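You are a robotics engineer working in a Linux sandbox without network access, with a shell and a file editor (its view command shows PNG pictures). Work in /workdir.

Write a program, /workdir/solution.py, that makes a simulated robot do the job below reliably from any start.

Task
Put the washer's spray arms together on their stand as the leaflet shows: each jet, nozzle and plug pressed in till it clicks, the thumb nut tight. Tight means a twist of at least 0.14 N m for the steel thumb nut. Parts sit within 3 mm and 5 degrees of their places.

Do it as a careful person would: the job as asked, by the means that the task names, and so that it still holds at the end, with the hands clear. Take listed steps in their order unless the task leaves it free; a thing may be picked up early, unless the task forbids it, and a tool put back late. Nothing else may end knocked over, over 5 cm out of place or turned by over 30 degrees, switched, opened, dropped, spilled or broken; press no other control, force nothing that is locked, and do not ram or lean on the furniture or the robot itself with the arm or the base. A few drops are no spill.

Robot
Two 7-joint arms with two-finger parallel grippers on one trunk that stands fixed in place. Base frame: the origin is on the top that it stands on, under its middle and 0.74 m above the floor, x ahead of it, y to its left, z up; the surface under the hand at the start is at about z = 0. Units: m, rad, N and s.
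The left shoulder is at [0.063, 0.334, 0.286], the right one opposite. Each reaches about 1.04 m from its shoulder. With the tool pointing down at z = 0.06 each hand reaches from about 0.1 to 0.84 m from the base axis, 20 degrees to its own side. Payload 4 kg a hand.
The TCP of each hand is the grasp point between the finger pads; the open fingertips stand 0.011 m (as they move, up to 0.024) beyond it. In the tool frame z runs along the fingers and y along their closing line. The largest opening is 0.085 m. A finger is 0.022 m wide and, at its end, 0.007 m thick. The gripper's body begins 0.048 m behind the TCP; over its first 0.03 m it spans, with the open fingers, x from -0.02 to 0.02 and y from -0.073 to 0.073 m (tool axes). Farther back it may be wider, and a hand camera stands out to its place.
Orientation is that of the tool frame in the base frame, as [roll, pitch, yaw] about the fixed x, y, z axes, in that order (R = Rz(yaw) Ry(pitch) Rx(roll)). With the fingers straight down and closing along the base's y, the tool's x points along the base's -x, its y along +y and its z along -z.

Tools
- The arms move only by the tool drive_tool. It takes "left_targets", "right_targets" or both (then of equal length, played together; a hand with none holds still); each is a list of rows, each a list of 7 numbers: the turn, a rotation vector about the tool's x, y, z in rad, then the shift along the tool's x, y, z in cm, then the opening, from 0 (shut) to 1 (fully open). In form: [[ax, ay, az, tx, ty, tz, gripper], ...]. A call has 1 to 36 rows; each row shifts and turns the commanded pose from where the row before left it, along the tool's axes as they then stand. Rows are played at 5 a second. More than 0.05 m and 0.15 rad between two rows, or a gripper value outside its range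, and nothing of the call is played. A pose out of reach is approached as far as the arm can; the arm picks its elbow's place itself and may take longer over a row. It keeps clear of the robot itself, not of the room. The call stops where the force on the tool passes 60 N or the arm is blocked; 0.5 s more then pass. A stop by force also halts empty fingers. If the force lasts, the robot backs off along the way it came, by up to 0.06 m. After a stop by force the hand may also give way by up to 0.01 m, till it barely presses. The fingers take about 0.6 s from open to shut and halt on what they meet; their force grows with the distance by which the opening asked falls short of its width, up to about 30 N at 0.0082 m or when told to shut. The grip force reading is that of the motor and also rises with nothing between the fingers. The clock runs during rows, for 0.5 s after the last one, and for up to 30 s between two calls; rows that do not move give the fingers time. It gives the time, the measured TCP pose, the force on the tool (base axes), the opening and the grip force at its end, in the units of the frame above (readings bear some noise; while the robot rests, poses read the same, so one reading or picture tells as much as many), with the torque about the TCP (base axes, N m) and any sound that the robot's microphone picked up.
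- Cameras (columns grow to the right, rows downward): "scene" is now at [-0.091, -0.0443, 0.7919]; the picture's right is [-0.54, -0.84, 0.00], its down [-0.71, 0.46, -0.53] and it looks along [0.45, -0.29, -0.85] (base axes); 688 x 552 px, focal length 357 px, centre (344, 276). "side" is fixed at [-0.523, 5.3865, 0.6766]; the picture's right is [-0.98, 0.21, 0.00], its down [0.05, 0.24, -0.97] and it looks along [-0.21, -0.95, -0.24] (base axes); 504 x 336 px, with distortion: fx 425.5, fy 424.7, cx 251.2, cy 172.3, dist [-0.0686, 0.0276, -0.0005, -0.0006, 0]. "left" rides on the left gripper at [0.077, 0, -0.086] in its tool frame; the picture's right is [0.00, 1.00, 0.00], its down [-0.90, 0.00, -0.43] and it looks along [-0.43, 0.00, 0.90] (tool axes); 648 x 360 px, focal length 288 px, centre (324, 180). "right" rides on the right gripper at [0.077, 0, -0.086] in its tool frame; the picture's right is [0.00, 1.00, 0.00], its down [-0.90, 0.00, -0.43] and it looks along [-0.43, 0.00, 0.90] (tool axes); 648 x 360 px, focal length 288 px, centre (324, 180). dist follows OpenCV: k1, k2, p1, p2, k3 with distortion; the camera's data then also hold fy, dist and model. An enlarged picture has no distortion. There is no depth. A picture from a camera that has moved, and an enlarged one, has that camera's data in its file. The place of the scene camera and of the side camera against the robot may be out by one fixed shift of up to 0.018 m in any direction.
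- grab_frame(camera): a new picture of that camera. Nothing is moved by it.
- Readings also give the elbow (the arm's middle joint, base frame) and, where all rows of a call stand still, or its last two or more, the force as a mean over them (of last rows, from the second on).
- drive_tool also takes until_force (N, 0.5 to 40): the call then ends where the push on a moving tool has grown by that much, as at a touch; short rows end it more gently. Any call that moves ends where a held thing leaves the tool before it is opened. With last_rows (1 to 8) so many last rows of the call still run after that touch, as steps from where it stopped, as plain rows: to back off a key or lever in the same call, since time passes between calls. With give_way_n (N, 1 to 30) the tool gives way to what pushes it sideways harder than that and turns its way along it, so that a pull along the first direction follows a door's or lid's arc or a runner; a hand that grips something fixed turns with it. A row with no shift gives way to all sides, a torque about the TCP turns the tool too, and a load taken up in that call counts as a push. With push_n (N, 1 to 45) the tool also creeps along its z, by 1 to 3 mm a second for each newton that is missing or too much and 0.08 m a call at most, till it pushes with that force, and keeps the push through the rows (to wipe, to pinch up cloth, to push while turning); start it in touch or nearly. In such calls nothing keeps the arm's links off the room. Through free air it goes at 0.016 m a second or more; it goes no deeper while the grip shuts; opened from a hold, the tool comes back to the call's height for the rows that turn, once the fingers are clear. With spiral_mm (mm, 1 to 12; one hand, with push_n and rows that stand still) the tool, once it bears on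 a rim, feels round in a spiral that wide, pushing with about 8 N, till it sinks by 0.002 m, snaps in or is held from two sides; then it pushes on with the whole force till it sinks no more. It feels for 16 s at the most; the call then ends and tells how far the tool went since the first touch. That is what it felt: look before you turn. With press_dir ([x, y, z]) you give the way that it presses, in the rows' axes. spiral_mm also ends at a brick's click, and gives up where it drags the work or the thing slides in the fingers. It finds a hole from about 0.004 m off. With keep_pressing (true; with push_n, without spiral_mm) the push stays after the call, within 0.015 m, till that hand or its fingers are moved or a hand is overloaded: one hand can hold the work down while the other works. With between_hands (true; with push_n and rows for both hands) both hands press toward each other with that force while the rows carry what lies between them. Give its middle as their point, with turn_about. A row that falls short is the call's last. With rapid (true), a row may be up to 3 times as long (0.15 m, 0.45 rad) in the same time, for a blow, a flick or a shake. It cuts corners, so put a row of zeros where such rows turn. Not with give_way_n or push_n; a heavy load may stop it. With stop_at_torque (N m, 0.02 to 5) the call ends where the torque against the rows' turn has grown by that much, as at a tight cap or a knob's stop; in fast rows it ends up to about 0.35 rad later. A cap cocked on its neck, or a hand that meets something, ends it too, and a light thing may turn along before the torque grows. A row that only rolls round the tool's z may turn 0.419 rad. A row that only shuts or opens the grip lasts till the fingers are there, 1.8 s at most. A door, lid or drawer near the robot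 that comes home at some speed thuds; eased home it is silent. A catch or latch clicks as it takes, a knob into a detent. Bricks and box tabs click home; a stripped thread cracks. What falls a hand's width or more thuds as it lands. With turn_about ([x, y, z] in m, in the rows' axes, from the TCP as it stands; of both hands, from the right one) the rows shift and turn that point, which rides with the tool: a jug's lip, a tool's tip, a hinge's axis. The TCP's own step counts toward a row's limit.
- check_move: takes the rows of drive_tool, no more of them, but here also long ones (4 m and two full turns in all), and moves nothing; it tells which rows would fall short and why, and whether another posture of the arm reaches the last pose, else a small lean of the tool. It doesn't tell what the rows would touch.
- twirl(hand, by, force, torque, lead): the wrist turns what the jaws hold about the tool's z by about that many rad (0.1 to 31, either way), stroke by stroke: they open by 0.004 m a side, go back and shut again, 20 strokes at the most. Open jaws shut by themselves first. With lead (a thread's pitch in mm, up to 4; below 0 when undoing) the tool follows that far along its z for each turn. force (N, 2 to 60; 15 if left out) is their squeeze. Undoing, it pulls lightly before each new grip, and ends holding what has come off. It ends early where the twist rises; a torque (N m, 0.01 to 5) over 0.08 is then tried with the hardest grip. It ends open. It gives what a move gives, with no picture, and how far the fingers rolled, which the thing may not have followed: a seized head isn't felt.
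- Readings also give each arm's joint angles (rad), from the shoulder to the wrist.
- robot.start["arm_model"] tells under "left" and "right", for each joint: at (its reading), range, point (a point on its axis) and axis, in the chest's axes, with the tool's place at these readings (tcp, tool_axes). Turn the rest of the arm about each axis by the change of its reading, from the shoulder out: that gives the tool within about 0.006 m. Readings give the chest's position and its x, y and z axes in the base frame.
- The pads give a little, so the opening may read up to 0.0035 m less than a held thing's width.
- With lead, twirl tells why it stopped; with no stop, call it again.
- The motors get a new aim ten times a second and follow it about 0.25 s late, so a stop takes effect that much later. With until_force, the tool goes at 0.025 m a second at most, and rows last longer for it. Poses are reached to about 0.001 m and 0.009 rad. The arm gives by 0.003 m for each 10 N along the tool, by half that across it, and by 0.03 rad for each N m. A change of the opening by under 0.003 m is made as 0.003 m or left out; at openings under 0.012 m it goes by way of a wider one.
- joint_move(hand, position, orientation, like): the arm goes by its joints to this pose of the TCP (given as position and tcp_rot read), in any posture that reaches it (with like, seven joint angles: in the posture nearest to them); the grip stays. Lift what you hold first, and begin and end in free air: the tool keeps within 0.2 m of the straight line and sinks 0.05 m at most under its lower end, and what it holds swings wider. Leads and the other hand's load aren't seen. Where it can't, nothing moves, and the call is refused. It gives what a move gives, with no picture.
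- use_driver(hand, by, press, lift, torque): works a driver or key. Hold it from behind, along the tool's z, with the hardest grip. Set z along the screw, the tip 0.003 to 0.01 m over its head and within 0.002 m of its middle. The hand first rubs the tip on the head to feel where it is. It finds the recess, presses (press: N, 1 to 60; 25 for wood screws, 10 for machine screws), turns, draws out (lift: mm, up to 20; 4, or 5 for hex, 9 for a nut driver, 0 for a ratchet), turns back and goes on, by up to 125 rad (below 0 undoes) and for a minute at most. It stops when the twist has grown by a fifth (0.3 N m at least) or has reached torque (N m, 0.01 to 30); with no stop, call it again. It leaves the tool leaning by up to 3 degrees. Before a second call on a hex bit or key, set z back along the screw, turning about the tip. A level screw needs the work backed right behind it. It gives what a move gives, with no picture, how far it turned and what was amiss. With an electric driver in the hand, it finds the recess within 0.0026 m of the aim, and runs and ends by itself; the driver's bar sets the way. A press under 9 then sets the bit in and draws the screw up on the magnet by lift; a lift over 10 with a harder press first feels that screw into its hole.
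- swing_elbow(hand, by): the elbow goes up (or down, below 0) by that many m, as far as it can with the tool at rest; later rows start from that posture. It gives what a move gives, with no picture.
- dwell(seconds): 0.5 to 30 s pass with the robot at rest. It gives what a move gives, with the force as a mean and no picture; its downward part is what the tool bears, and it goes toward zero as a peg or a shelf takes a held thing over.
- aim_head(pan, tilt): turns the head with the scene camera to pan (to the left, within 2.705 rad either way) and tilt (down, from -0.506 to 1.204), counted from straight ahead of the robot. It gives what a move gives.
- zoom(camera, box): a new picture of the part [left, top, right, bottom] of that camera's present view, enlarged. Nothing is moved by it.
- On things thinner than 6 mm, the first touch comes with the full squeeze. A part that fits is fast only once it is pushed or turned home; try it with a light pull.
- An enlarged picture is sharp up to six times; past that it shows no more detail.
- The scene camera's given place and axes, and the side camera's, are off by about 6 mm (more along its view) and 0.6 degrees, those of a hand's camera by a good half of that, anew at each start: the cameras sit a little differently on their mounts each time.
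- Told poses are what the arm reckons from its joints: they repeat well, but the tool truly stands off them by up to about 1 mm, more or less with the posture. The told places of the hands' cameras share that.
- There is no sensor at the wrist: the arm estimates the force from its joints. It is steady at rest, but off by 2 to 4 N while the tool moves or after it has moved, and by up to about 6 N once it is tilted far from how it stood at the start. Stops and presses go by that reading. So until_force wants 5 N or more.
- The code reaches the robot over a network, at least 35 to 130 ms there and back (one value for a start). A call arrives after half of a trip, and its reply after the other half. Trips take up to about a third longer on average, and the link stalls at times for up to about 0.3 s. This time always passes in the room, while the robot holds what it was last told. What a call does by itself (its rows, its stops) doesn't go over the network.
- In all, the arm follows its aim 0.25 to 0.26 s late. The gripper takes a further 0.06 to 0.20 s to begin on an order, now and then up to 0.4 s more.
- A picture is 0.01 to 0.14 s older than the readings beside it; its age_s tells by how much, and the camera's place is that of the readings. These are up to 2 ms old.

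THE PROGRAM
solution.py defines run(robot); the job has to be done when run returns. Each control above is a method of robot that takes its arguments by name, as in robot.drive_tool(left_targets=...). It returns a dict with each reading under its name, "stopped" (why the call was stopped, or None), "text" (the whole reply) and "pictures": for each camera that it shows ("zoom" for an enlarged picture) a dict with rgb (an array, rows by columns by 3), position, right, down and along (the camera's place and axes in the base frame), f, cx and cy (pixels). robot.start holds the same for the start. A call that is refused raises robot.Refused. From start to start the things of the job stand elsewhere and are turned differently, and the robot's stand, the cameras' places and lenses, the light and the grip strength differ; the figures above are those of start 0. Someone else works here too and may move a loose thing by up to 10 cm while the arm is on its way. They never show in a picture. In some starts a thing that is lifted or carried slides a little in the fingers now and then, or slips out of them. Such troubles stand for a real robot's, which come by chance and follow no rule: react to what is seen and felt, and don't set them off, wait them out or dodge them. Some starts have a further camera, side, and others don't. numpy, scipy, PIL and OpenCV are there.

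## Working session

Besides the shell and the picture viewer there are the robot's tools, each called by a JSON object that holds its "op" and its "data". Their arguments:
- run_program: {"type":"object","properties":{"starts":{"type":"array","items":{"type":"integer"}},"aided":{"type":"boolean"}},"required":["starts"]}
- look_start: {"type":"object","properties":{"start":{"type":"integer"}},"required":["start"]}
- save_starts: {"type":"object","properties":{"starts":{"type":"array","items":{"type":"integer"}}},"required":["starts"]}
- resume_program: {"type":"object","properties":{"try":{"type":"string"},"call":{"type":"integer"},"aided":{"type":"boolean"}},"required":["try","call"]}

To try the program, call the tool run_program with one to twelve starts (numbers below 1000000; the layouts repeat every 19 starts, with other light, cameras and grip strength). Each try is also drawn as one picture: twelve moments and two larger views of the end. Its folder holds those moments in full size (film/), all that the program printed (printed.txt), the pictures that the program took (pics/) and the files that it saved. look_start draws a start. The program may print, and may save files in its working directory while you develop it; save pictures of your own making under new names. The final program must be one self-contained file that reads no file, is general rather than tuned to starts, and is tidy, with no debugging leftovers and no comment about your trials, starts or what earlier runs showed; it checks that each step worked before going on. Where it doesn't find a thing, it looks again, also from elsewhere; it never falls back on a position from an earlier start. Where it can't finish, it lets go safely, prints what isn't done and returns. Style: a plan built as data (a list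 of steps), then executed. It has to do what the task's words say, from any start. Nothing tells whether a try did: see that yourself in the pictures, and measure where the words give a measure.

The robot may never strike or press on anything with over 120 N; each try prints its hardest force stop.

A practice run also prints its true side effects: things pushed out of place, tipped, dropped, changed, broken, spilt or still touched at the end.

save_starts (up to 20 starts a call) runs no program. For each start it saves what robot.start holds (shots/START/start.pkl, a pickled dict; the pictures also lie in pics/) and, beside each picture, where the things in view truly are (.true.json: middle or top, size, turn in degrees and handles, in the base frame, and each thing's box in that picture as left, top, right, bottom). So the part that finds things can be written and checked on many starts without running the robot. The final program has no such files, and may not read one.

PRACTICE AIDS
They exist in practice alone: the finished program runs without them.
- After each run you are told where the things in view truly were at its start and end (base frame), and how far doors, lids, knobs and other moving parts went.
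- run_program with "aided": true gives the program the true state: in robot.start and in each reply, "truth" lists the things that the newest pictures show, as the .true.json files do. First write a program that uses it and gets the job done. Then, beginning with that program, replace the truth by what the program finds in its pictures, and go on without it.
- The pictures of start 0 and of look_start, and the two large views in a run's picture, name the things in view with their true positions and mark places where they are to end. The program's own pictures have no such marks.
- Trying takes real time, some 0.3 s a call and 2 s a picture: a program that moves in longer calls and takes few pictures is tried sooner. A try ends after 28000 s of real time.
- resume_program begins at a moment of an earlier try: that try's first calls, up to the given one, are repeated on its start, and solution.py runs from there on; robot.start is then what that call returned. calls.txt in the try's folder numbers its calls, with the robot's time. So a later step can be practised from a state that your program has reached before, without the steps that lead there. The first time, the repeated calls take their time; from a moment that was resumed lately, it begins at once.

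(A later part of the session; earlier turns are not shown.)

```bash
cd /workdir; cat src/80_fitter.py
```

```text
# ---------------------------------------------------------------- handling the parts

TOUCH, PRESS, HOLD_DOWN = 8.0, 26.0, 5.0
CATCH = 2000.0  # what a peg's catch resists with, in N for each m of depth
NUT_TORQUE, NUT_PITCH = 0.25, 1.25
HOME = 0.0035  # how high over its seat a picture may show a part that is home


class Fitter:
    """Takes parts, lays them down, and fits them."""

    def __init__(self, bench, arms, scout):
        self.bench, self.arms, self.scout = bench, arms, scout
        self.shunned = []
        self.placed = None
        self.clicks_before = self.misses = 0

    def planner(self, extra=()):
        return Planner(self.bench, self.arms, self.shunned, list(extra) + solids_of(filter(None, [self.placed])))

    @property
    def holder(self):
        return next((arm for arm in self.arms if arm.held), None)

    def arrive(self, move, opening):
        """Go to a move's hover; a move to which there is no way is shunned from then on."""
        arrived = move.arm.travel(move.hover, opening, solids_of(filter(None, [self.placed])))
        arrived = arrived and (move.brace is None or self.hold_down(move)) and move.arm.can_slide(move.pose)
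        if not arrived:
            self.shunned += [move] * 3
        return arrived

    def approach(self, move, opening=None):
        move.arm.take_turn()
        return self.arrive(move, opening)

    def reach(self, choose, what):
        """Go to the hover of the best move to which there is a way."""
        for _ in range(8):
            move = choose()
            if move is None:
                break
            if self.approach(move, None if move.arm.held else move.opening):
                return move
        raise Setback(f"there is no way to {what}")

    def hold_down(self, move):
        """Have the other hand bear on the work for a move whose arm is at its hover. Tells whether it does."""
        helper = move.arm.other
        if helper.post:
            return True
        touches = itertools.islice(self.planner().bracings(move), 5)
        touch = next((touch for touch in touches if self.arrive(touch, 0.0)), None)
        if touch is None:
            return False
        helper.post = touch.pose
        helper.move([touch.pose.raised(0.004), touch.pose.raised(0.002)])
        for sunk, load in helper.bear_down(touch.pose.into(move.brace), lambda gone, load: np.zeros(3), 0.0):
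            if load > HOLD_DOWN or sunk > 0.009:
                break
        if load <= HOLD_DOWN:
            raise Setback("the spray arm is not felt where it is to be held down")
        return True

    def let_up(self):
        """Lift the hand that holds the work down."""
        for arm in self.arms:
            if arm.post:
                above, arm.post = arm.post.raised(0.024), None
                arm.slide(above, 0.015)

    # taking and laying down

    def fetch(self, choose, what):
        """Go to the part that `choose` names, look at it closely, and take it once the picture bears it out;
        one that is partly hidden from close by counts as borne out once a second look round has shown it there."""
        bench, fresh, refound, last = self.bench, [], [], None
        for _ in range(10):
            move = choose()
            if move is None:
                break
            arm, thing, before = move.arm, move.thing, list(bench.loose)
            is_confirmed = thing in fresh and arm is last.arm and move.pose.is_near(last.pose, 0.02, 0.45)
            if not self.approach(move, move.opening):
                continue
            if not is_confirmed:
                self.scout.take_in([arm.look_at(thing.points, 0.03)], thing.kind, None if thing in refound else thing)
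            elif move.grasp:
                return self.grip(move)
            else:
                self.sweep(move)
            fresh, last = [one for one in bench.loose if one not in before] + refound, move
            count = sum(one.kind is thing.kind for one in before)
            if len(bench.of_kind(thing.kind)) < count:
                self.scout.search(thing.kind, count, thing.middle)
                refound = [one for one in bench.loose if np.linalg.norm(one.middle - thing.middle) < 0.005]
                self.shunned += [move] * len(refound)
        raise Setback(f"there is no way to take {what}")

    def sweep(self, move):
        arm = move.arm
        if arm.feel(move.pose, TOUCH) > 0.004:
            self.give_up(move, f"the fingers met something by the {move.thing.kind.name}")
        self.bench.loose.remove(move.thing)
        arm.feel(move.pose.shifted(move.way), TOUCH)
        arm.slide(move.pose, 0.015)
        arm.slide(move.hover)

    def grip(self, move):
        arm, name = move.arm, move.thing.kind.name
        if arm.feel(move.pose, TOUCH) > 0.004:
            self.give_up(move, f"the fingers met something by the {name}")
        arm.set_grip(0.0)
        if not -0.0045 < arm.width - move.grasp.width < 0.003:
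            arm.set_grip(move.opening)
            self.give_up(move, f"the fingers did not close on the {name}")
        arm.held, arm.opening = held_by(move), move.grasp.width
        self.bench.loose.remove(move.thing)
        if not self.draw_off(arm):
            arm.lift(0.03 * unit(move.hover.p - move.pose.p))
        return arm

    def draw_off(self, arm):
        """Lift a held part clear of the spindle. Tells whether it was on it."""
        part = Thing(arm.held.kind, arm.pose * arm.held.pose)
        is_threaded = self.bench.is_on_spindle(part)
        if is_threaded:
            arm.slide(arm.pose.raised(max(0.015, SPINDLE_TOP + 0.02 - part.foot)), 0.015)
        return is_threaded

    def give_up(self, move, reason):
        self.shunned.append(move)
        move.arm.slide(move.hover)
        raise Setback(reason)

    def lay_down(self, arm, berths):
        """Lay the held part down at a berth; a little aslant, if it has so swivelled that there is no other way."""
        def choose():
            planner, holds = self.planner(), (swivelled(arm.held, arm.opening, pitch) for pitch in (0.0, 0.3, -0.3))
            moves = (planner.best(planner.layings(arm, held, arm.opening, berths, arm.pose)) for held in holds)
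            return next(filter(None, moves), None)

        move = self.reach(choose, f"lay down the {arm.held.kind.name}")
        arm.feel(move.pose, TOUCH)
        arm.held = None
        self.bench.loose.append(move.thing)
        arm.set_grip(move.opening)
        arm.slide(move.hover)

    def take(self, seat):
        """Get a part for a seat into a hand that can fit it; by way of the table where it lies awkwardly.
        One that has fallen on a spray arm comes first."""
        bench, kind = self.bench, seat.kind

        @functools.lru_cache(maxsize=1)
        def berths():
            return self.planner().berths(seat, self.holder.pose.p if self.holder else bench.of_kind(kind)[0].middle)

        def best_for(things):
            planner = self.planner()
            direct = planner.direct_pick(things, seat)
            least = min((cost for cost in planner.seat_costs.values() if cost is not None), default=0.0)
            if not things or direct and direct.cost < least + (4.0 if kind.form == "bar" else 2.6):
                return direct
            return (planner.shifting_pick(things, berths()) or direct) if direct else planner.way_out(things, berths())

        def choose():
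            on_stand = [thing for thing in bench.of_kind(kind) if thing.foot > FLANGE_TOP]
            return best_for(on_stand) or best_for(bench.of_kind(kind))

        for _ in range(4):
            if choose() is None:
                self.shunned = []
                self.scout.search(kind, len(bench.of_kind(kind)) + 1)
            if not bench.of_kind(kind):
                raise Setback(f"no {kind.name} is to be seen")
            arm, planner = self.fetch(choose, f"the {kind.name}"), self.planner()
            if planner.best(planner.seatings(arm, arm.held, arm.opening, seat)):
                return arm
            self.lay_down(arm, berths())
        raise Setback(f"the {kind.name} cannot be held so that it fits")

    # fitting

    def sight(self, arm, seat):
        """Take a picture of the held part and its seat, and note how the part lies in the fingers.
        Gives the view and the seat's pose in it, which is None unless both showed well."""
        mouth = seat.pose.p + UP * (0.0 if seat.kind.form == "peg" else seat_hover(seat) - 0.04)
        view = arm.look_at(np.vstack([arm.pose.out(arm.held.points), mouth]), 0.009)
        hold = measure_hold(arm, view)
        if hold.support > 0.3:
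            arm.held = Thing(seat.kind, hold.pose)
        view.screen = arm.screen()
        shown = measure_seat(self.bench, view, seat)
        if seat.kind.form == "peg":
            rim = measure_hole(self.bench, view, Thing(seat.kind, arm.pose * arm.held.pose), shown.pose)
            shown = rim if rim.support > 0.7 and rim.seen > 0.12 else shown
        return view, shown.pose if hold.support > 0.3 and shown.support > 0.25 else None

    def line_up(self, arm, seat):
        """Bring the held part over its seat, till a picture of both shows it there. Gives the move that is left."""
        kind, error, shown = seat.kind, Pose(), None
        for _ in range(8):
            planner = self.planner()
            move = planner.best(planner.seatings(arm, arm.held, arm.opening, seat))
            if move is None:
                break
            move = move._replace(pose=error * move.pose, hover=error * move.hover)
            is_lined_up = shown and arm.pose.is_near(move.hover, 0.002, 0.02 if kind.form == "bar" else 0.05)
            if not self.approach(move):
                continue
            if is_lined_up:
                return move
            shown = self.sight(arm, seat)[1]
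            if shown:
                turned = about_z(wrap(shown.yaw - seat.pose.yaw) * (kind.form == "bar"))
                error = Pose(shown.p, turned) * Pose(-seat.pose.p)
            else:
                self.shunned.append(move)
        raise Setback(f"the {kind.name} could not be lined up")

    def push_course(self, seat, depth, straighten=0.0):
        """Where the head of a peg that is `depth` in its hole has to go sideways under a push: onto the hole's axis,
        and outward as the wash arm tips over its saddle."""
        outward = (seat.pose.p - self.bench.stand.p) * LEVEL
        distance, _, saddle_height = np.array(SADDLES[0][:3]) / 1000
        lever, height = np.linalg.norm(outward) - distance - SADDLE_HALF, seat.pose.p[2] + 0.019 - saddle_height

        def course(gone, load):
            dip = gone - max(min(load / CATCH, 0.7 * seat.kind.stem) - depth, 0.0) - 0.0004
            tilt = np.clip(dip / lever, 0.0, 0.09) if lever > 0.015 else 0.0
            return straighten * min(load / 6, 1.0) + tilt * height * unit(outward)

        return course

    def sound(self, arm, seat):
        """With the held peg's tip resting on the spray arm, a picture leaves no doubt about its distance.
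        Gives the tool's pose that has the tip in the hole's mouth, or None."""
        with arm.under_load():
            view, shown = self.sight(arm, seat)
            tool = arm.pose
        if shown is None:
            return None
        tip = (tool * arm.held.pose).out((0.0, 0.0, -seat.kind.stem))
        on_arm = view.on_plane(view.pixels(tip), shown.p[2])
        arm.held = Thing(seat.kind, arm.held.pose.shifted(tool.R.T @ (on_arm - tip)))
        return tool.shifted(shown.p - on_arm) if np.linalg.norm(shown.p - on_arm) < 0.008 else None

    def insert(self, arm, move, seat):
        """Set the held peg down on its hole's rim to find the way in, and push it in till it sticks.
        Gives its height over the seat, or None."""
        kind, gap = seat.kind, 0.0015
        mouth = move.hover.shifted(0.0035 * unit(move.hover.R[:, 1] * LEVEL) - HOVER_GAP * UP)
        for attempt in range(4):
            arm.move([arm.pose.at_height(mouth.p[2] + gap + 0.002), mouth.raised(gap + 0.002), mouth.raised(gap)])
            for sunk, load in arm.bear_down(arm.held.middle, self.push_course(seat, 0.0), 0.0):
                is_on_rim = load > 3.5 and sunk - gap < (0.0005 if attempt else 0.004)
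                if is_on_rim or load > 11.5 or sunk - gap > 0.009 or self.clicks > self.clicks_before:
                    break
            if not is_on_rim:
                depth = self.depth_in_hole(arm, sunk - gap)
                return kind.stem - min(depth, load / CATCH) if depth > 0.002 else None
            mouth = self.sound(arm, seat)
            if mouth is None:
                break
        return None

    def depth_in_hole(self, arm, sunk):
        """How deep the held peg is in, from how far the tool has sunk and how far it has given way in the fingers."""
        held = arm.held
        with arm.under_load():
            hold = measure_hold(arm, arm.look_at(arm.pose.out(held.points), 0.009), solids_of(self.bench.fitted))
        if hold.support < 0.5:
            return sunk
        arm.held, tip = Thing(held.kind, hold.pose), -held.kind.stem * UP
        is_upright = (arm.pose * hold.pose).R[2, 2] > 0.935
        return (sunk - arm.pose.R[2] @ (hold.pose.out(tip) - held.pose.out(tip))) * is_upright

    def thread(self, arm, move, seat):
        """Lower the held part on the spindle, till it is so low that it may be let go. Gives its height, or None."""
        kind = seat.kind
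        for offset in (0.0, 0.0016, -0.0016):
            aside = offset * heading(yaw_and_lean(move.pose)[0])
            arm.slide(arm.pose.at_height(move.hover.p[2] - 0.012))
            arm.slide(move.hover.shifted(aside - 0.015 * UP))
            for _ in range(1 if kind is NUT else 2):
                arm.feel(move.pose.shifted(aside * (kind is NUT)), TOUCH, 0.002 if kind is NUT else 0.005)
                height = seat_hover(seat) + arm.measured().p[2] - move.hover.p[2]
                if height < (0.0065 if kind.form == "bar" else 0.0098 if kind is NUT else 0.0115):
                    return height
        return None

    def put(self, arm, seat):
        """Leave the held part in its hole or on the spindle."""
        kind, self.clicks_before = seat.kind, self.clicks
        move = self.line_up(arm, seat)
        height = (self.insert if kind.form == "peg" else self.thread)(arm, move, seat)
        if height is None:
            arm.slide(arm.pose.at_height(move.hover.p[2]))
            self.shunned.append(move)
            raise Setback(f"the {kind.name} does not go in")
        self.placed, arm.held = Thing(kind, seat.pose.raised(max(height, 0.0))), None
        arm.set_grip(move.opening)
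        arm.slide(arm.pose.at_height(move.hover.p[2] + 0.012 * (kind.form == "peg")))

    def gauge(self, arm, seat):
        """Look at the placed part; gives its pose as it shows, the seat's, and how high it stands over its seat.
        It counts as lost once it has not shown from three sides."""
        kind = seat.kind
        most = kind.stem + 0.002 if kind.form == "peg" else 0.016
        view = arm.look_at(np.vstack([seat.points, seat.points + most * UP]), 0.018)
        result, shown, height = measure_seated(self.bench, view, seat, most)
        if result.support * min(1.0, result.seen / 0.3) > 0.35:
            self.placed, self.misses = Thing(kind, seat.pose.raised(max(height, 0.0))), 0
            return result.pose, shown, height
        toppled = kind.form == "peg" and measure_toppled(view, seat)
        if toppled and toppled.support > 0.45:
            self.pull_out(Thing(kind, toppled.pose), seat)
            raise Setback(f"the {kind.name} has keeled over")
        self.shun_view(arm)
        self.misses += 1
        if self.misses == 3:
            self.placed, self.misses, self.shunned = None, 0, []
            self.let_up()
            self.scout.search(kind, len(self.bench.of_kind(kind)) + 1, seat.pose.p)
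        raise Setback(f"the {kind.name} does not show in its place")

    def shun_view(self, arm):
        """See to it that the next look is taken from another side."""
        self.shunned += [Move(0.0, arm, Pose(arm.pose.p, about_z(angle) @ arm.pose.R).raised(-0.015), None, 0.0)
                         for angle in np.linspace(-0.5, 0.5, 7)]

    def pull_out(self, thing, seat):
        """Take back a part that sits askew in its hole or on the spindle; till it is held, it counts as placed."""
        placed, self.placed = self.placed, None
        self.bench.loose.append(thing)
        try:
            berths = self.planner().berths(seat, seat.pose.p)
            move = self.reach(lambda: self.planner().shifting_pick([thing], berths), f"take out the {seat.kind.name}")
            self.grip(move)
        finally:
            if thing in self.bench.loose:
                self.bench.loose.remove(thing)
                self.placed = placed

    def press(self, seat):
        """Press the placed peg with the shut fingers till it clicks; where it binds, rock it under the load.
        Tells whether it has clicked and feels home."""
        def choose():
            planner = self.planner()
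            return planner.best(planner.presses(self.placed, seat))

        move, crown = self.reach(choose, f"press the {seat.kind.name}"), (0.0, 0.0, seat.kind.height)
        arm, planned, has_clicked = move.arm, self.placed.pose.out(crown), self.clicks > self.clicks_before
        peg, shown, height = self.gauge(arm, seat)
        straighten = np.clip((shown.p - peg.out(crown)) * LEVEL, -0.002, 0.002)
        touch = move.pose.shifted(peg.out(crown) - planned).raised(-0.002)
        arm.move([touch.raised(0.005), touch.raised(0.003)])
        course = self.push_course(seat, seat.kind.stem - height, straighten)
        tip = move.pose.into(planned + 0.002 * UP)
        for sunk, load in arm.bear_down(tip, course, 0.6):
            is_done = load > 7 if has_clicked else self.clicks > self.clicks_before
            if is_done or load > PRESS or sunk > height + 0.013:
                break
        pressed = arm.pose
        for radius in (0.0015, 0.003, 0.0045):
            if self.clicks == self.clicks_before and load > PRESS:
                arm.move([pressed.shifted(radius * heading(angle)) for angle in YAWS[::2]] + [pressed])
        felt = arm.measured().out(tip)[2] - shown.out(crown)[2]
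        arm.slide(touch.raised(0.026), 0.015)
        return self.clicks > self.clicks_before and felt < 0.0025

    def twirl(self, arm, place, by):
        """Turn the nut for some strokes, with the tool set upright at a place."""
        arm.slide(Pose(place, tool_axes(yaw_and_lean(arm.pose)[0])), 0.015)
        reply = arm.call("twirl", hand=arm.side, by=by, force=20.0, torque=NUT_TORQUE * (1 if by > 0 else 3),
                         lead=math.copysign(NUT_PITCH, by))
        arm.resume()
        arm.grip = arm.opening = arm.width
        return reply

    def tighten(self, seat):
        """Turn the placed nut till it goes no further under the torque. Tells whether it is then home."""
        move = self.reach(lambda: self.planner().best(self.planner().turnings(seat)), "turn the thumb nut")
        arm, is_tight = move.arm, False
        place = move.pose.p + (self.gauge(arm, seat)[1].p - seat.pose.p) * LEVEL
        for _ in range(8):
            reply = self.twirl(arm, place, 31.0)
            is_tight = "torque asked" in (reply["stopped"] or "") and reply.get("fingers rolled", 0.0) < 1.5
            if is_tight:
                break
        arm.slide(arm.pose.at_height(move.hover.p[2]))
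        if self.gauge(arm, seat)[-1] < HOME:
            return is_tight
        self.undo(arm, place)
        return False

    def undo(self, arm, place):
        """Turn back a nut that has stuck on its way down, and take it off."""
        for _ in range(4):
            self.twirl(arm, place + 0.004 * UP, -31.0)
            if arm.width < 2 * NUT.radius + 0.003:
                self.placed, arm.grip = None, 0.0
                arm.held = Thing(NUT, Pose((0.0, 0.0, fingertip(arm.width)), TOOL_DOWN))
                break
        arm.slide(arm.pose.at_height(place[2] + 0.04), 0.015)

    def check(self, seat, arm):
        """Tell from a slanting view whether the placed part is home on the spindle. It is taken back once it has
        shown too high from three sides."""
        def choose():
            planner = self.planner()
            return planner.best(planner.viewings(seat))

        for _ in range(3):
            if arm is None or unit(arm.pose.out(arm.mount.p) - seat.middle)[2] > 0.95:
                arm = self.reach(choose, f"see the {seat.kind.name}").arm
            pose, _, height = self.gauge(arm, seat)
            if height < HOME:
                return True
            self.shun_view(arm)
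            arm = None
        self.pull_out(Thing(seat.kind, pose), seat)
        return False

    @property
    def clicks(self):
        return sum(arm.clicks for arm in self.arms)

    def fit_part(self, seat):
        kind, arm = seat.kind, None
        self.recover(seat, is_due=True)
        try:
            if self.placed is None:
                arm = self.take(seat)
                self.put(arm, seat)
            if kind.form == "peg":
                is_home = self.press(seat)
            else:
                is_home = self.tighten(seat) if kind is NUT else self.check(seat, arm)
        finally:
            self.let_up()
        if not is_home:
            raise Setback(f"the {kind.name} is not home")
        self.placed, self.shunned = None, []
        self.bench.fitted.append(seat)

    def recover(self, seat, is_due=False):
        """Empty the hands after a setback. A part that was due and was lost by its seat may have dropped onto it."""
        arm = self.holder
        if arm is None:
            return
        part = Thing(arm.held.kind, arm.pose * arm.held.pose)
        arm.set_grip(0.0)
        if arm.width > 0.003:
            if not self.draw_off(arm):
                arm.slide(arm.pose.raised(0.015), 0.015)
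            self.lay_down(arm, self.planner().berths(Thing(part.kind, seat.pose), part.middle))
            return
        print(f"the {part.kind.name} has slipped from the fingers")
        arm.held, arm.opening = None, 0.0
        if is_due and np.linalg.norm((part.pose.p - seat.pose.p) * LEVEL) < 0.012:
            self.placed = seat
        else:
            self.scout.search(part.kind, len(self.bench.of_kind(part.kind)) + 1, part.middle)

    def let_go(self, seat):
        """Empty the hands for good: at a berth, or else on whatever lies below."""
        try:
            self.recover(seat)
        except Setback:
            arm = self.holder
            if arm is not None:
                arm.feel(arm.pose.at_height(0.0), TOUCH)
                arm.held = None
                arm.set_grip(arm.opening + 0.01)
                arm.slide(arm.pose.raised(0.04))

    def free(self, seat, future):
        """Move away the parts for a seat that the solids yet to come would shut in."""
        def shut_in():
            return self.planner(future).shut_in(seat.kind)

        self.recover(seat)
        for _ in self.bench.of_kind(seat.kind):
            if shut_in():
                berths = self.planner(future).berths(seat, shut_in()[0].middle)
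                arm = self.fetch(lambda: self.planner().way_out(shut_in(), berths), f"the {seat.kind.name}")
                self.lay_down(arm, berths)
```

```bash
cd /workdir; cat src/52_bench.py src/70_scout.py src/90_plan.py; cat dev/exp_flip.py dev/stop.py dev/build.sh
```

```text
# ---------------------------------------------------------------- what is known of the bench

WORK_AREA = np.array([(-0.45, -0.62), (0.4, 0.64)])
BOARD_TOP = 0.014
LEAFLET_MARGIN = 0.007  # the blank strip along its foot, before which a part still shows


class Bench:
    """The stand; the leaflet and the work place, given in the stand's frame; and the parts, loose or fitted."""

    def __init__(self, stand, leaflet):
        self.stand, self.leaflet = stand, leaflet
        self.boards, self.loose, self.fitted = [], [], []
        self.chart = Chart(stand.p[:2] + WORK_AREA[0], stand.p[:2] + WORK_AREA[1], 0.003)
        self.wood = np.zeros(self.chart.shape, bool)

    def holds(self, points, border=0.0):
        local = self.stand.into(points)[..., :2]
        return np.all((local > WORK_AREA[0] + border) & (local < WORK_AREA[1] - border), axis=-1)

    def is_on_spindle(self, thing):
        """Whether the spindle passes through a washer or bar that is not yet fitted, or points at it from close by."""
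        is_free = thing.kind.form != "peg" and all(other.kind is not thing.kind for other in self.fitted)
        return is_free and np.hypot(*self.stand.into(thing.pose.p)[:2]) < 0.01 and thing.pose.p[2] > 0.02

    def about_spindle(self, angle):
        return Pose(self.stand.p, about_z(angle)) * Pose(-self.stand.p)

    def turn_fitted(self, angle):
        self.fitted = [Thing(thing.kind, self.about_spindle(angle) * thing.pose) for thing in self.fitted]

    def furniture(self, leeway=0.0):
        """The skirting, the walls, the next work place, the robot's mast and the leaflet, set back by `leeway`."""
        stand = self.stand
        solids = [block(stand, (0.41, -1.0, 0.0), (0.6, 2.0, 0.1), 0.005),
                  block(stand, (0.42, -1.0, 0.0), (0.6, 2.0, 1.5), 0.008),
                  block(stand, (-1.0, -0.8, 0.0), (0.6, -0.635, 1.5), 0.015),
                  block(stand, (0.1, 0.68, 0.0), (0.41, 1.6, 0.27), 0.015),
                  block(stand, (-0.45, 0.68, 0.0), (0.1, 1.6, 0.06), 0.015),
                  drum(Pose(), 0.051, 0.0, 0.09, 0.003),
                  block(Pose(), (-0.16, -0.028, 0.085), (0.079, 0.028, 0.111), 0.004),
                  block(Pose(), (-0.12, -0.02, 0.1), (0.02, 0.02, 0.6), 0.02),
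                  block(Pose(), (-0.12, -0.045, 0.6), (0.045, 0.045, 0.9), 0.015)]
        return solids + moved(LEAFLET.solids, stand * self.leaflet * flat_pose(leeway, 0, 0), 0.002)

    def solids(self):
        plate, *uprights = moved(STAND.solids, self.stand)
        return (self.furniture() + self.boards + [plate] + moved(uprights, Pose(), 0.001)
                + solids_of(self.loose, 0.001) + solids_of(self.fitted))

    def shelves(self):
        """The level faces that a part may lie on, as boxes, the highest first."""
        boxes = moved(STAND.solids[:1], self.stand) + self.boards
        boxes += [thing.solids()[-1] for thing in self.loose + self.fitted if thing.kind.form == "bar"]
        return sorted(boxes, key=lambda shelf: -shelf.pose.p[2] - shelf.half[2])

    def levels_along(self, view, pixel, height):
        """Each level on which a thing may rest that shows at a pixel with a point `height` over its foot,
        with that point."""
        found = []
        for shelf in self.shelves():
            level = shelf.pose.p[2] + shelf.half[2]
            point = view.on_plane(pixel, level + height)
            if level + height < view.eye.p[2] and np.all(np.abs(shelf.pose.into(point)[:2]) < shelf.half[:2]):
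                found.append((level, point))
                if level < 0.03:
                    return found
        return found + [(0.0, view.on_plane(pixel, height))]

    def level_under(self, thing):
        for shelf in self.shelves():
            level = shelf.pose.p[2] + shelf.half[2]
            if level < thing.middle[2] and np.all(np.abs(shelf.pose.into(thing.middle)[:2]) < shelf.half[:2]):
                return level
        return 0.0

    def footing(self, thing):
        """The level from which the grasps of a thing are reckoned."""
        level = self.level_under(thing)
        if thing.is_askew:
            return max(level, thing.foot if thing.is_lying else thing.middle[2] - thing.kind.height / 2)
        return level if thing.foot < level + 0.004 else thing.foot

    def note_boards(self, view, is_wood, is_clear):
        """Add a view's wooden pixels to the chart, and box in each wooden patch."""
        points = np.concatenate([self.chart.points(0.002), self.chart.points(BOARD_TOP)])
        seen, wood = (np.minimum(*np.split(view.sample(np.float32(mask), view.pixels(points), cv2.BORDER_CONSTANT), 2))
                      for mask in (is_clear, is_wood))
        is_steep = unit(view.eye.p - self.chart.points(0.0))[..., 2] > 0.65
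        self.wood = np.where(is_steep & (seen > 0.99), wood > 0.3, self.wood)
        patches = ndimage.binary_opening(ndimage.binary_closing(self.wood), iterations=2)
        labels, count = ndimage.label(patches)
        self.boards = []
        for label in range(1, count + 1):
            cells = np.argwhere(labels == label)
            if len(cells) * self.chart.cell ** 2 > 0.0015:
                (x, y), sides, angle = cv2.minAreaRect(self.chart.place(cells, 0.0)[:, :2].astype(np.float32))
                half = np.array(sides) / 2 + self.chart.cell / 2
                frame = flat_pose(x, y, math.radians(angle))
                self.boards.append(block(frame, (*-half, 0.0), (*half, BOARD_TOP), 0.001))

    def note(self, thing):
        """Take in a sighting: of things that claim the same room, a bar stays, or else the better seen one."""
        def rank(one):
            return one.kind.form == "bar", one.merit

        rivals = [known for known in self.loose
                  if known.kind is thing.kind and thing.kind.form == "bar" or known.overlaps(thing)]
        if all(rank(thing) > rank(rival) for rival in rivals):
            self.loose = [known for known in self.loose if known not in rivals] + [thing]

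    def make_way(self, thing):
        """The leaflet is light: where a part is seen in the place of its foot, it has been pushed back."""
        x, y, z = (self.stand * self.leaflet).into(thing.points).T
        depth = x[(np.abs(y) < 0.19) & (z < 0.008)].max(initial=0.0)
        if depth < 0.015:
            self.leaflet = self.leaflet * flat_pose(depth, 0, 0)

    @contextlib.contextmanager
    def without(self, thing):
        loose = self.loose
        self.loose = [other for other in loose if other is not thing]
        try:
            yield
        finally:
            self.loose = loose

    def of_kind(self, kind):
        return [thing for thing in self.loose if thing.kind is kind]
# ---------------------------------------------------------------- looking round

SURVEY_BOXES = ((0, 0, 396, 220), (252, 0, 648, 220))

# How a camera is held to look round: its height, how far it looks ahead of straight down, and its turn.
Gaze = namedtuple("Gaze", "height slant twist", defaults=(0.06, 0.0))
SEARCH_GAZES = [Gaze(height, slant, twist + more) for more in (0.0, 0.2)
                for height, slant, twist in ((0.42, 0.06, 0.4), (0.25, 0.8, 0.0), (0.28, 0.06, 0.0), (0.33, 0.4, 0.4))]


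class Scout:
    """Takes the hands' cameras over the bench, and notes what they show."""

    def __init__(self, bench, arms):
        self.bench, self.arms = bench, arms
        self.leaflet_merit, self.searches = 0.1, 0

    def outlooks(self, arms, points, gaze):
        """Poses in which a camera looks down, each with its arm and the points that it would show."""
        pitch, ahead = gaze.height / 3.6, gaze.height * math.tan(gaze.slant)
        targets = np.unique(np.round(points[:, :2] / pitch), axis=0) * pitch
        fixed, fitted = self.bench.furniture() + [arm.foot for arm in self.arms], Solids(solids_of(self.bench.fitted))
        for arm in arms:
            for_hand, for_links = arm.obstacles(arm.other.resting_body())
            for target, yaw in itertools.product(targets, gaze.twist + YAWS[::3]):
                axes = tool_axes(yaw, 0.21 + gaze.slant)
                pose = Pose((*(target - ahead * heading(yaw)[:2]), gaze.height) - axes @ CAMERA_MOUNT.p, axes)
                if arm.ease(pose, for_links) > 0.3 and hand_gap(pose, arm.opening, for_hand) > 0.02:
                    eye, (u, v) = pose.out(CAMERA_MOUNT.p), arm.frame_pixels(pose, points).T
                    shown = (np.abs(u - FRAME[0] / 2) < 260) & (v > 22) & (v < 198)
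                    if shown.any():
                        screen = Solids(fixed + arm.link_solids(pose))
                        shown[shown] = ~screen.hide(eye, points[shown], 0.012) & ~fitted.hide(eye, points[shown], 0.003)
                        yield arm, pose, shown

    def views_of(self, points, gaze, least=0.008, arms=None):
        """Go from outlook to outlook, the most telling first, till the points are seen; yields the views of each."""
        outlooks, unseen = list(self.outlooks(arms or self.arms, points, gaze)), np.ones(len(points), bool)

        def worth(outlook):
            arm, pose, shown = outlook
            distance, angle = arm.pose.apart(pose)
            return np.sum(shown & unseen) / (1 + 0.4 * distance + 0.08 * angle + 0.3 * (not arm.other.is_parked))

        while outlooks:
            outlooks.sort(key=worth)
            arm, pose, shown = outlooks.pop()
            if np.sum(shown & unseen) <= least * len(points):
                return
            arm.take_turn()
            if not arm.travel(pose):
                outlooks = [o for o in outlooks if o[0] is not arm or not o[1].is_near(pose, 0.15, 0.4)]
                continue
            if not arm.is_calibrated and not arm.held:
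                arm.calibrate()
            if arm.is_calibrated:
                unseen &= ~shown
                yield [arm.look(box) for box in SURVEY_BOXES]

    def area(self, low=WORK_AREA[0], high=WORK_AREA[1], cell=0.04):
        """Points spread over a part of the work place, but for those under the furniture."""
        points = self.bench.stand.out(Chart(np.add(low, cell / 2), high, cell).points(0.01).reshape(-1, 3))
        solids = Solids(self.bench.furniture() + [arm.foot for arm in self.arms])
        return points[(solids.distances(points).min(0) > 0) & self.bench.holds(points)]

    def place_stand(self):
        """Measure the stand with a hand's camera. Tells whether that worked."""
        bench = self.bench
        for twist in (0.0, 0.4):
            for views in self.views_of(self.area(-PLATE_HALF, PLATE_HALF), Gaze(0.43, twist=twist)):
                starts = scan(STAND, [bench.stand], views, (0.036, 0.036, 0), 0.003, count=3)
                stand = best_fit(STAND, starts, views, freedom((0.01, 0.01, 0.0002), (0.0003, 0.0003, 0.03)))
                if stand.support > 0.3 and stand.seen > 0.6:
                    bench.stand = flat_pose(*stand.pose.p[:2], stand.pose.yaw)
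                    return True
        return False

    def place_leaflet(self, views):
        """Measure the leaflet again, if these views show it better than any before."""
        bench = self.bench
        result = best_fit(LEAFLET, [bench.stand * bench.leaflet], views,
                          freedom((0.005, 0.005, 0.0003), (0.001, 0.002, 0.015)), reaches=(10, 6, 4, 3, 2))
        if result.support > 0.65 and result.support * result.seen > self.leaflet_merit:
            behind, self.leaflet_merit = bench.stand.inverse() * result.pose, result.support * result.seen
            bench.leaflet = flat_pose(*behind.p[:2], behind.yaw)

    def take_in(self, views, sought=None, focus=None):
        for view in views:
            Survey(view, self.bench).take_in(sought, focus)

    def survey(self, wanted):
        """Look over the work place; its rim only if parts are still missing."""
        for low, high in ((WORK_AREA[0] + 0.09, WORK_AREA[1] - 0.11), WORK_AREA):
            for views in self.views_of(self.area(low, high), Gaze(0.45), least=0.025):
                self.place_leaflet(views)
                self.take_in(views)
            if all(len(self.bench.of_kind(kind)) >= wanted.count(kind) for kind in wanted):
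                return

    def calibrate(self):
        """See to it that the camera of each arm is calibrated, over the bench."""
        for arm in self.arms:
            if not arm.is_calibrated:
                self.take_in(next(self.views_of(self.area(), Gaze(0.36), arms=[arm]), []))

    def search(self, kind, count, near=None):
        """Look round a place, or else everywhere and each time in another way, till so many loose parts of a kind
        are known."""
        if near is None:
            points, gaze = self.area(cell=0.03), SEARCH_GAZES[self.searches % len(SEARCH_GAZES)]
            self.searches += 1
        else:
            middle = self.bench.stand.into(near)[:2]
            points, gaze = self.area(middle - 0.14, middle + 0.14, 0.02), Gaze(0.36)
        for views in self.views_of(points, gaze):
            self.take_in(views, kind)
            if len(self.bench.of_kind(kind)) >= count:
                return
# ---------------------------------------------------------------- the job

# A part, and its seat in the stand's frame: x, y and z in mm, and its turn.
Place = namedtuple("Place", "kind x y z yaw", defaults=(0.0,))

LEAFLET_ORDER = [
    Place(RING, 0, 0, 24),
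    Place(WASH_ARM, 0, 0, 34, math.pi / 2),
    *[Place(kind, 0, side * y, 52) for kind, y in ((BLUE_JET, 55), (BLUE_JET, 90), (ORANGE_JET, 122), (PLUG, 154))
      for side in (1, -1)],
    Place(SLEEVE, 0, 0, 58),
    Place(RINSE_ARM, 0, 0, 80),
    *[Place(NOZZLE, side * x, 0, 96) for x in (58, 106) for side in (1, -1)],
    Place(BUSH, 0, 0, 96),
    Place(NUT, 0, 0, 104),
]

# Where a hand goes to look for the stand: the share of its reach that it keeps, its height, and the x that it looks at.
LOOKOUTS = ((1.0, 0.44, 0.47), (0.85, 0.5, 0.53), (1.0, 0.5, 0.42), (0.75, 0.42, 0.5))


def lookout(arm, share, height, ahead):
    place = arm.chain.shoulder + share * (arm.pose.p - arm.chain.shoulder)
    return Pose(place, tool_axes(0.0, 0.21 + math.atan2(ahead - place[0], height + 0.1))).at_height(height)


class Job:
    """The things that a step of the plan can do. Each raises a Setback if it has not worked."""

    def __init__(self, robot):
        self.robot, readings = robot, dict(robot.start)
        self.arms = [Arm(robot, side, readings) for side in ("left", "right")]
        for arm, other in zip(self.arms, self.arms[::-1]):
            arm.other = other
        self.has_head_view = "head pan, tilt" in readings
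        self.lookouts = itertools.cycle([(arm, lookout(arm, *place)) for place in LOOKOUTS for arm in self.arms])
        self.scout = self.fitter = self.seat = None
        self.seats = {}

    def next_overview(self):
        """First the view of the head's camera, if there is a head; then those of the hands, from high up."""
        if self.has_head_view:
            self.has_head_view, picture = False, self.robot.start["pictures"]["scene"]
            screen = Solids([solid for arm in self.arms for solid in arm.body() + [arm.foot]])
            return View(picture, told_pose(picture), screen)
        arm, pose = next(self.lookouts)
        if arm.bench:
            arm.travel(pose)
        else:
            arm.drive(straight(arm.pose, pose))
        return arm.look((0.0, 0.0, *FRAME))

    def find_stand(self):
        bench = find_bench(self.next_overview())
        if bench is None:
            raise Setback("the stand does not show in this view")
        for arm in self.arms:
            arm.take_bench(bench)
        self.scout = Scout(bench, self.arms)
        if not self.scout.place_stand():
            raise Setback("the hands' cameras do not show the stand")
        self.fitter = Fitter(bench, self.arms, self.scout)
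        for place in LEAFLET_ORDER:
            pose = flat_pose(place.x / 1000, place.y / 1000, place.yaw, place.z / 1000)
            self.seats[place] = Thing(place.kind, bench.stand * pose)

    def find_parts(self):
        self.scout.survey([place.kind for place in LEAFLET_ORDER])
        self.scout.calibrate()

    def make_room(self, kind):
        seats = list(self.seats.values())
        last = max(number for number, seat in enumerate(seats) if seat.kind is kind)
        self.seat = seats[last]
        self.fitter.free(self.seat, solids_of(seats[:last]))

    def fit(self, place):
        self.seat = self.seats[place]
        self.fitter.fit_part(self.seat)

    def withdraw(self):
        if self.fitter is None:
            return
        self.fitter.let_go(self.seat)
        for arm in sorted(self.arms, key=lambda arm: arm.pose.p[2]):
            if not (arm.park() or arm.travel(arm.pose.at_height(0.3))):
                raise Setback(f"the {arm.side} arm finds no way out of the work")


Step = namedtuple("Step", "what action arguments attempts is_needed", defaults=((), 4, True))

PLAN = [
    Step("find the stand", Job.find_stand, attempts=9),
    Step("find the parts", Job.find_parts),
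    *[Step(f"keep the {kind.name} within reach", Job.make_room, (kind,), is_needed=False) for kind in KINDS[3:]],
    *[Step(f"fit the {place.kind.name}", Job.fit, (place,), attempts=12) for place in LEAFLET_ORDER],
]
LAST_STEP = Step("take the hands away", Job.withdraw)


def carry_out(job, step):
    """Try a step till it works. Tells whether it did."""
    for _ in range(step.attempts):
        try:
            step.action(job, *step.arguments)
            return True
        except Setback as setback:
            print(f"{step.what}: {setback}")
    return False


def run(robot):
    job, undone = Job(robot), list(PLAN)
    while undone and (carry_out(job, undone[0]) or not undone[0].is_needed):
        undone.pop(0)
    if not carry_out(job, LAST_STEP):
        undone.append(LAST_STEP)
    print("Not done: " + "; ".join(step.what for step in undone) if undone else "The spray arms are put together.")
# experiment: drop the nut upside down, forget it, find it and take it
def _snap(arm, thing, tag):
    v = arm.look_at(thing.points, 0.03); LOG('SNAP', tag, _G.pic, true_of(thing.kind, centre(thing.kind, thing.pose)))
def _flip(job):
    f = job.fitter; b = f.bench; seat = job.seat = next(s for s in job.seats.values() if s.kind is NUT)
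    f.recover(seat)
    B = [(c, t) for c, t in f.planner().berths(seat, b.of_kind(NUT)[0].middle) if t.axis[2] > 0]
    if b.of_kind(NUT)[0].axis[2] > 0:
        arm = f.fetch(lambda: f.planner().best(f.planner().picks(b.of_kind(NUT)[0], lambda t, l: upright_grasps(t, l, (-0.85,)))), 'nut')
        def moves():
            for c, t in B:
                for yaw in YAWS:
                    p = Pose(t.middle, tool_axes(yaw, 1.32)).at_height(0.042)
                    yield Move(c, arm, p, p.raised(0.03), 0.04, (), t)
        m = f.reach(lambda: f.planner().best(moves()), 'drop')
        arm.feel(m.pose, TOUCH); arm.held = None; arm.set_grip(0.05); arm.slide(m.hover)
        job.scout.search(NUT, 1, m.thing.middle)
    LOG('SEEN', [(x.merit, x.axis) for x in b.of_kind(NUT)], true_of(NUT, m.thing.middle))
    arm = f.take(seat); LOG('TAKEN'); f.lay_down(arm, B); _snap(arm, b.loose[-1], 'snap')
PLAN[2:] = [Step('flip', _flip, (), 1, False), Step('flip', _flip, (), 1, False)]
STOP_AT = None
#!/bin/bash
cd /workdir; python3 - "$@" <<'P'
import glob,sys
parts=[open(f).read().strip('\n') for f in sorted(glob.glob('src/*.py'))+sys.argv[1:]]
open('solution.py','w').write(parts[0]+'\n\n'+'\n\n\n'.join(parts[1:])+'\n')
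P
python3 -c "import ast;ast.parse(open('/workdir/solution.py').read())"
```

```bash
cd /workdir; cat src/60_arm.py; cat /tmp/d19.py
```

```text
# ---------------------------------------------------------------- one arm

FRAME = np.array([648.0, 360.0])
FOCAL_LENGTH = 288.0


class Setback(Exception):
    """A step did not work this time."""


class Refusal(Setback):
    """The robot did not take a call."""


class Arm:
    """One arm with its hand and camera: plans its ways, drives it and keeps its readings."""

    post = None  # the pose in which the arm holds the work down for the other one

    def __init__(self, robot, side, readings):
        self.robot, self.side, self.readings = robot, side, readings
        chest = Pose(readings["chest position"], np.transpose(readings["chest axes"]))
        self.chain = Chain(readings["arm_model"][side], chest)
        self.foot = drum(Pose((*self.chain.points[0][:2], 0.0)), 0.047, 0.0, self.chain.shoulder[2] + 0.06, 0.011)
        self.mount, self.is_calibrated = CAMERA_MOUNT, False
        self.pose = self.measured()  # where the tool is taken to be: the rows of a move start from there
        self.grip = self.opening = self.width
        self.held = None
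        self.clicks = 0
        self.bench = self.other = self.home = None

    # readings

    def reading(self, name):
        return self.readings[f"{self.side}_{name}"]

    def measured(self):
        return Pose(self.reading("position"), Rotation.from_euler("xyz", self.reading("tcp_rot")).as_matrix())

    @property
    def joints(self):
        return np.array(self.reading("joint angles"))

    @property
    def width(self):
        return self.reading("gripper_width")

    @property
    def force(self):
        return np.array(self.reading("force"))

    def call(self, control, **arguments):
        try:
            reply = getattr(self.robot, control)(**arguments)
        except self.robot.Refused as refusal:
            raise Refusal(f"{control} was refused: {refusal}") from refusal
        self.readings.update((key, value) for key, value in reply.items() if key != "pictures")
        self.clicks += bool(re.search("heard:.*(snap|click)", reply["text"]))
        return reply

    # pictures

    def picture(self, box):
        return self.call("zoom", camera=self.side, box=[float(edge) for edge in box])["pictures"]["zoom"]

    def calibrate(self):
        """Find the camera's true place on the hand from the finger pads, wide open and half open."""
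        pictures = []
        for opening, box in ((WIDEST, (130, 190, 518, 360)), (0.04, (216, 185, 432, 305))):
            self.set_grip(opening)
            pictures.append((self.picture(box), self.width))
        mount, support = camera_mount(pictures)
        if support > 0.75:
            self.mount, self.is_calibrated = mount, True

    def screen(self):
        """What the robot and its load hide from this hand's camera."""
        hand = finger_solids(self.width) + palm_solids(self.width) + (self.held.solids() if self.held else [])
        return Solids(moved(hand, self.pose) + self.link_solids() + [self.foot, self.other.foot] + self.other.body())

    def look(self, box):
        """An enlarged view, placed by the tool's reading, which is truer than the camera's told place."""
        picture, tool = self.picture(box), self.measured()
        self.pose = Pose(tool.p, self.pose.R)
        return View(picture, tool * self.mount, self.screen())

    def frame_pixels(self, pose, points):
        """Where points show in the camera's whole picture with the tool at a pose."""
        local = (pose * self.mount).into(points)
        return FRAME / 2 + FOCAL_LENGTH * local[:, :2] / np.maximum(local[:, 2:], 1e-3)

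    def look_at(self, points, border):
        """An enlarged view of the points and of a border round them."""
        points = np.reshape(points, (-1, 3))
        around = (points[:, None] + border * np.vstack([self.pose.R.T, -self.pose.R.T])).reshape(-1, 3)
        pixels = np.clip(self.frame_pixels(self.pose, around), 0.0, FRAME)
        size = FRAME * np.clip((np.ptp(pixels, axis=0) / FRAME).max(), 1 / 6, 1.0)
        corner = np.clip((pixels.min(0) + pixels.max(0) - size) / 2, 0.0, FRAME - size)
        return self.look((*corner, *(corner + size)))

    # room

    def link_solids(self, pose=None):
        """The arm's links as they stand, or as they would with the tool at a pose."""
        links = self.chain.links(self.joints if pose is None else self.chain.posture(pose))[1]
        return [rod(a - 0.03 * unit(b - a), b + 0.03 * unit(b - a), radius) for a, b, radius in links]

    def body(self, pose=None, opening=None):
        """The hand and the links as they stand, or as they would at a pose and an opening."""
        opening = self.width if opening is None else opening
        hand = finger_solids(opening) + palm_solids(opening) + wrist_solids()
        return moved(hand, pose or self.pose) + self.link_solids(pose)

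    def resting_body(self):
        """The hand and the links as they stand while the other arm works."""
        return self.body(self.post or self.home)

    def obstacles(self, other_body, extra=()):
        """What the hand, and what the arm's links, have to keep off."""
        shared = self.bench.solids() + list(extra) + [self.other.foot] + moved(other_body, Pose(), 0.015)
        return Solids(shared + [self.foot]), Solids(shared)

    def router(self, extra=()):
        return Router(self.chain, self.opening, self.held, *self.obstacles(self.other.body(), extra))

    def ease(self, pose, solids):
        """How far the joints are from their ends at a pose, in rad; below zero where the arm cannot take it."""
        joints = self.chain.posture(pose)
        slack = self.chain.slack(joints)
        if slack > 0 and solids.clearance(*link_balls(self.chain.links(joints)[1])) < 0.012:
            return -1.0
        return slack

    # motion

    def rows(self, poses):
        rows, last = [], self.pose
        for pose in poses:
            step = last.inverse() * pose
            rows.append([float(x) for x in (*turn_of(step.R), *(100 * step.p), min(1.0, self.grip / WIDEST))])
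            last = pose
        return rows

    def drive(self, poses, **options):
        """Play poses as rows. Tells why the arm stopped short, or None."""
        for first in range(0, len(poses), 36):
            some = poses[first:first + 36]
            reply = self.call("drive_tool", **{f"{self.side}_targets": self.rows(some)}, **options)
            self.pose = some[-1]
            stopped = reply["stopped"] or ("out of reach" if "out of reach" in reply["text"] else None)
            if stopped:
                self.resume()
                return stopped
        return None

    def resume(self):
        """Take up the tool's pose after a call that ended somewhere else than its rows."""
        measured = self.measured()
        self.pose = Pose(measured.p, measured.R if self.pose.apart(measured)[1] > 0.012 else self.pose.R)

    def move(self, poses):
        stopped = self.drive(poses)
        if stopped:
            raise Setback(f"the {self.side} arm was stopped: {stopped}")

    def slide(self, goal, step=0.045):
        self.move(straight(self.pose, goal, step))

    def feel(self, goal, force, step=0.004):
        """Go straight to a goal, or as far as to a touch. Tells how far short of the goal the tool is."""
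        self.drive(straight(self.pose, goal, step), until_force=force)
        return float(np.linalg.norm(self.measured().p - goal.p))

    def bear_down(self, point, course, steering):
        """Push a point of the tool down step by step, and yield how far it has sunk and the force that it meets.
        `course` tells from the way gone under load, and from the load, how far aside the point is to be; what the arm
        yields sideways is made up for, and `steering` is the share of a miss that each step corrects."""
        start, origin, rest = self.pose, self.measured().out(point), self.force[2]
        give, trim = self.chain.give(self.joints, point)[:, 2], np.zeros(3)
        down = touch = 0.0
        while down < 0.06:
            gone, load = self.measured().out(point) - origin, max(self.force[2] - rest, 0.0)
            yield -gone[2], load
            touch = gone[2] if load < 2 else touch
            aside = course(touch - gone[2], load)
            trim = np.clip(trim + steering * (aside - gone) * (load > 2), -0.003, 0.003)
            down += 0.001 + 1.5 * give[2] * (load > 1.5)
            self.slide(start.shifted((aside + trim - give * load) * LEVEL - down * UP))

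    @contextlib.contextmanager
    def under_load(self):
        """While the arm yields to a load, take the tool to be where it is measured, not where it is told to be."""
        told, self.pose = self.pose, Pose(self.measured().p, self.pose.R)
        try:
            yield
        finally:
            self.pose = told

        self.grip = opening
        self.move([self.pose])
        self.opening = max(self.width, opening)

    def lift(self, way):
        """Lift a part that has just been taken; where something overhangs it, draw it out first."""
        router, start = self.router(), self.pose.raised(0.002)

        def gaps(pose):
            return router.for_hand.distances(pose.out(self.held.points)).min(0)

        def is_free(out, margin):
            poses = straight(start, out, 0.006) + straight(out, out.shifted(2 * way), 0.006)
            least = np.minimum(gaps(start) - 0.001, margin)
            return (all(router.gap(pose) > -0.001 and np.all(gaps(pose) > least) for pose in poses)
                    and self.ease(out, router.for_links) > 0.03)

        outs = [start.shifted(length * heading(angle)) for length in (0.015, 0.03, 0.05) for angle in YAWS[::2]]
        out = next((out for margin in (0.004, -0.001) for out in [start] + outs if is_free(out, margin)), start)
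        if out is not start:
            self.move([start] + straight(start, out, 0.008))
        self.slide(self.pose.shifted(way), 0.015)

    def swing(self, way):
        """Go by the joints from stop to stop, in shorter legs where one is refused. Tells whether the tool arrived."""
        stops = way[::-1]
        while stops:
            pose, joints = stops.pop()
            try:
                reply = self.call("joint_move", hand=self.side, position=pose.p.tolist(), like=joints.tolist(),
                                  orientation=Rotation.from_matrix(pose.R).as_euler("xyz").tolist())
            except Refusal:
                if np.abs(joints - self.joints).max() < 0.6:
                    return False
                halfway = (joints + self.joints) / 2
                stops += [(pose, joints), (self.chain.forward(halfway)[0], halfway)]
                continue
            self.pose = pose
            if reply["stopped"]:
                self.resume()
                raise Setback(f"the {self.side} arm was stopped: {reply['stopped']}")
        return True

    def route(self, router, goal):
        """Go to a goal straight or by the joints. Tells whether there was a way."""
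        if router.is_straight(self.joints, self.pose, goal):
            self.slide(goal)
            return True
        start, ways = self.pose, itertools.islice(router.ways(self.joints, self.pose, goal), 4)
        return any(self.pose is start and self.swing(way) for way in ways)

    def travel(self, goal, opening=None, extra=()):
        """Go to a goal by a safe way, with the fingers at `opening`. False if there is no such way."""
        if opening is not None and self.opening > opening:
            self.set_grip(opening)
        router, steps_left = self.router(extra), 4
        while not self.route(router, goal):
            step = router.step_back(self.joints, self.pose) if steps_left else None
            if step is None:
                return False
            self.slide(step)
            steps_left -= 1
        if opening is not None and self.grip < opening:
            self.set_grip(opening)
        return True

    def can_slide(self, goal):
        reply = self.call("check_move", **{f"{self.side}_targets": self.rows(straight(self.pose, goal))})
        return "fall short" not in reply["text"]

    def take_bench(self, bench):
        """Note the bench, and choose a home: a high pose beside the work, as far out as the walls allow."""
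        self.bench, shoulder, furniture = bench, self.chain.shoulder, Solids(bench.furniture())
        for bearing in math.copysign(1, shoulder[1]) * np.linspace(1.3, -0.2, 7):
            self.home = Pose(shoulder + 0.29 * heading(bearing), tool_axes(bearing)).at_height(0.39)
            if hand_gap(self.home, WIDEST, furniture) > 0.025:
                break

    @property
    def is_parked(self):
        return self.post is not None or self.pose.is_near(self.home, 0.02, 0.2)

    def park(self):
        return self.is_parked or self.travel(self.home)

    def take_turn(self):
        """Have the other arm make room."""
        if not (self.other.park() or (self.park() and self.other.park())):
            raise Setback(f"the {self.other.side} arm finds no way out of the work")
exec(open('dev/env.py').read())
run='057_start54'
f=[d for d in states(run,('step',))][-1];seat=f['seat'];f=f['fitter']
for d in states(run,('survey',)):
    if d['view'].pic in (114,115,119,134,183):
        b=d['bench'];Survey(view_of(d),b).take_in(d['sought'],d['focus'])
        for a in f.arms: a.bench=b
        f.bench=b;f.shunned=[];P=f.planner();th=b.of_kind(NOZZLE);L=b.stand*b.leaflet
        t=time.time();berths=P.berths(seat,th[0].middle);m=P.direct_pick(th,seat) or P.way_out(th,berths)
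        if m and m.grasp:
            h=held_by(m);print(d['view'].pic,'%.1fs'%(time.time()-t),m.arm.side,ptxt(m.pose),'w %.1f'%(1000*m.grasp.width),'cost %.2f'%m.cost,'mid in tool',np.round(h.middle*1000,1),'axis',h.axis,'tip %.1f'%(1000*fingertip(m.grasp.width)))
        else: print(d['view'].pic,m and ('sweep',m.way))
```

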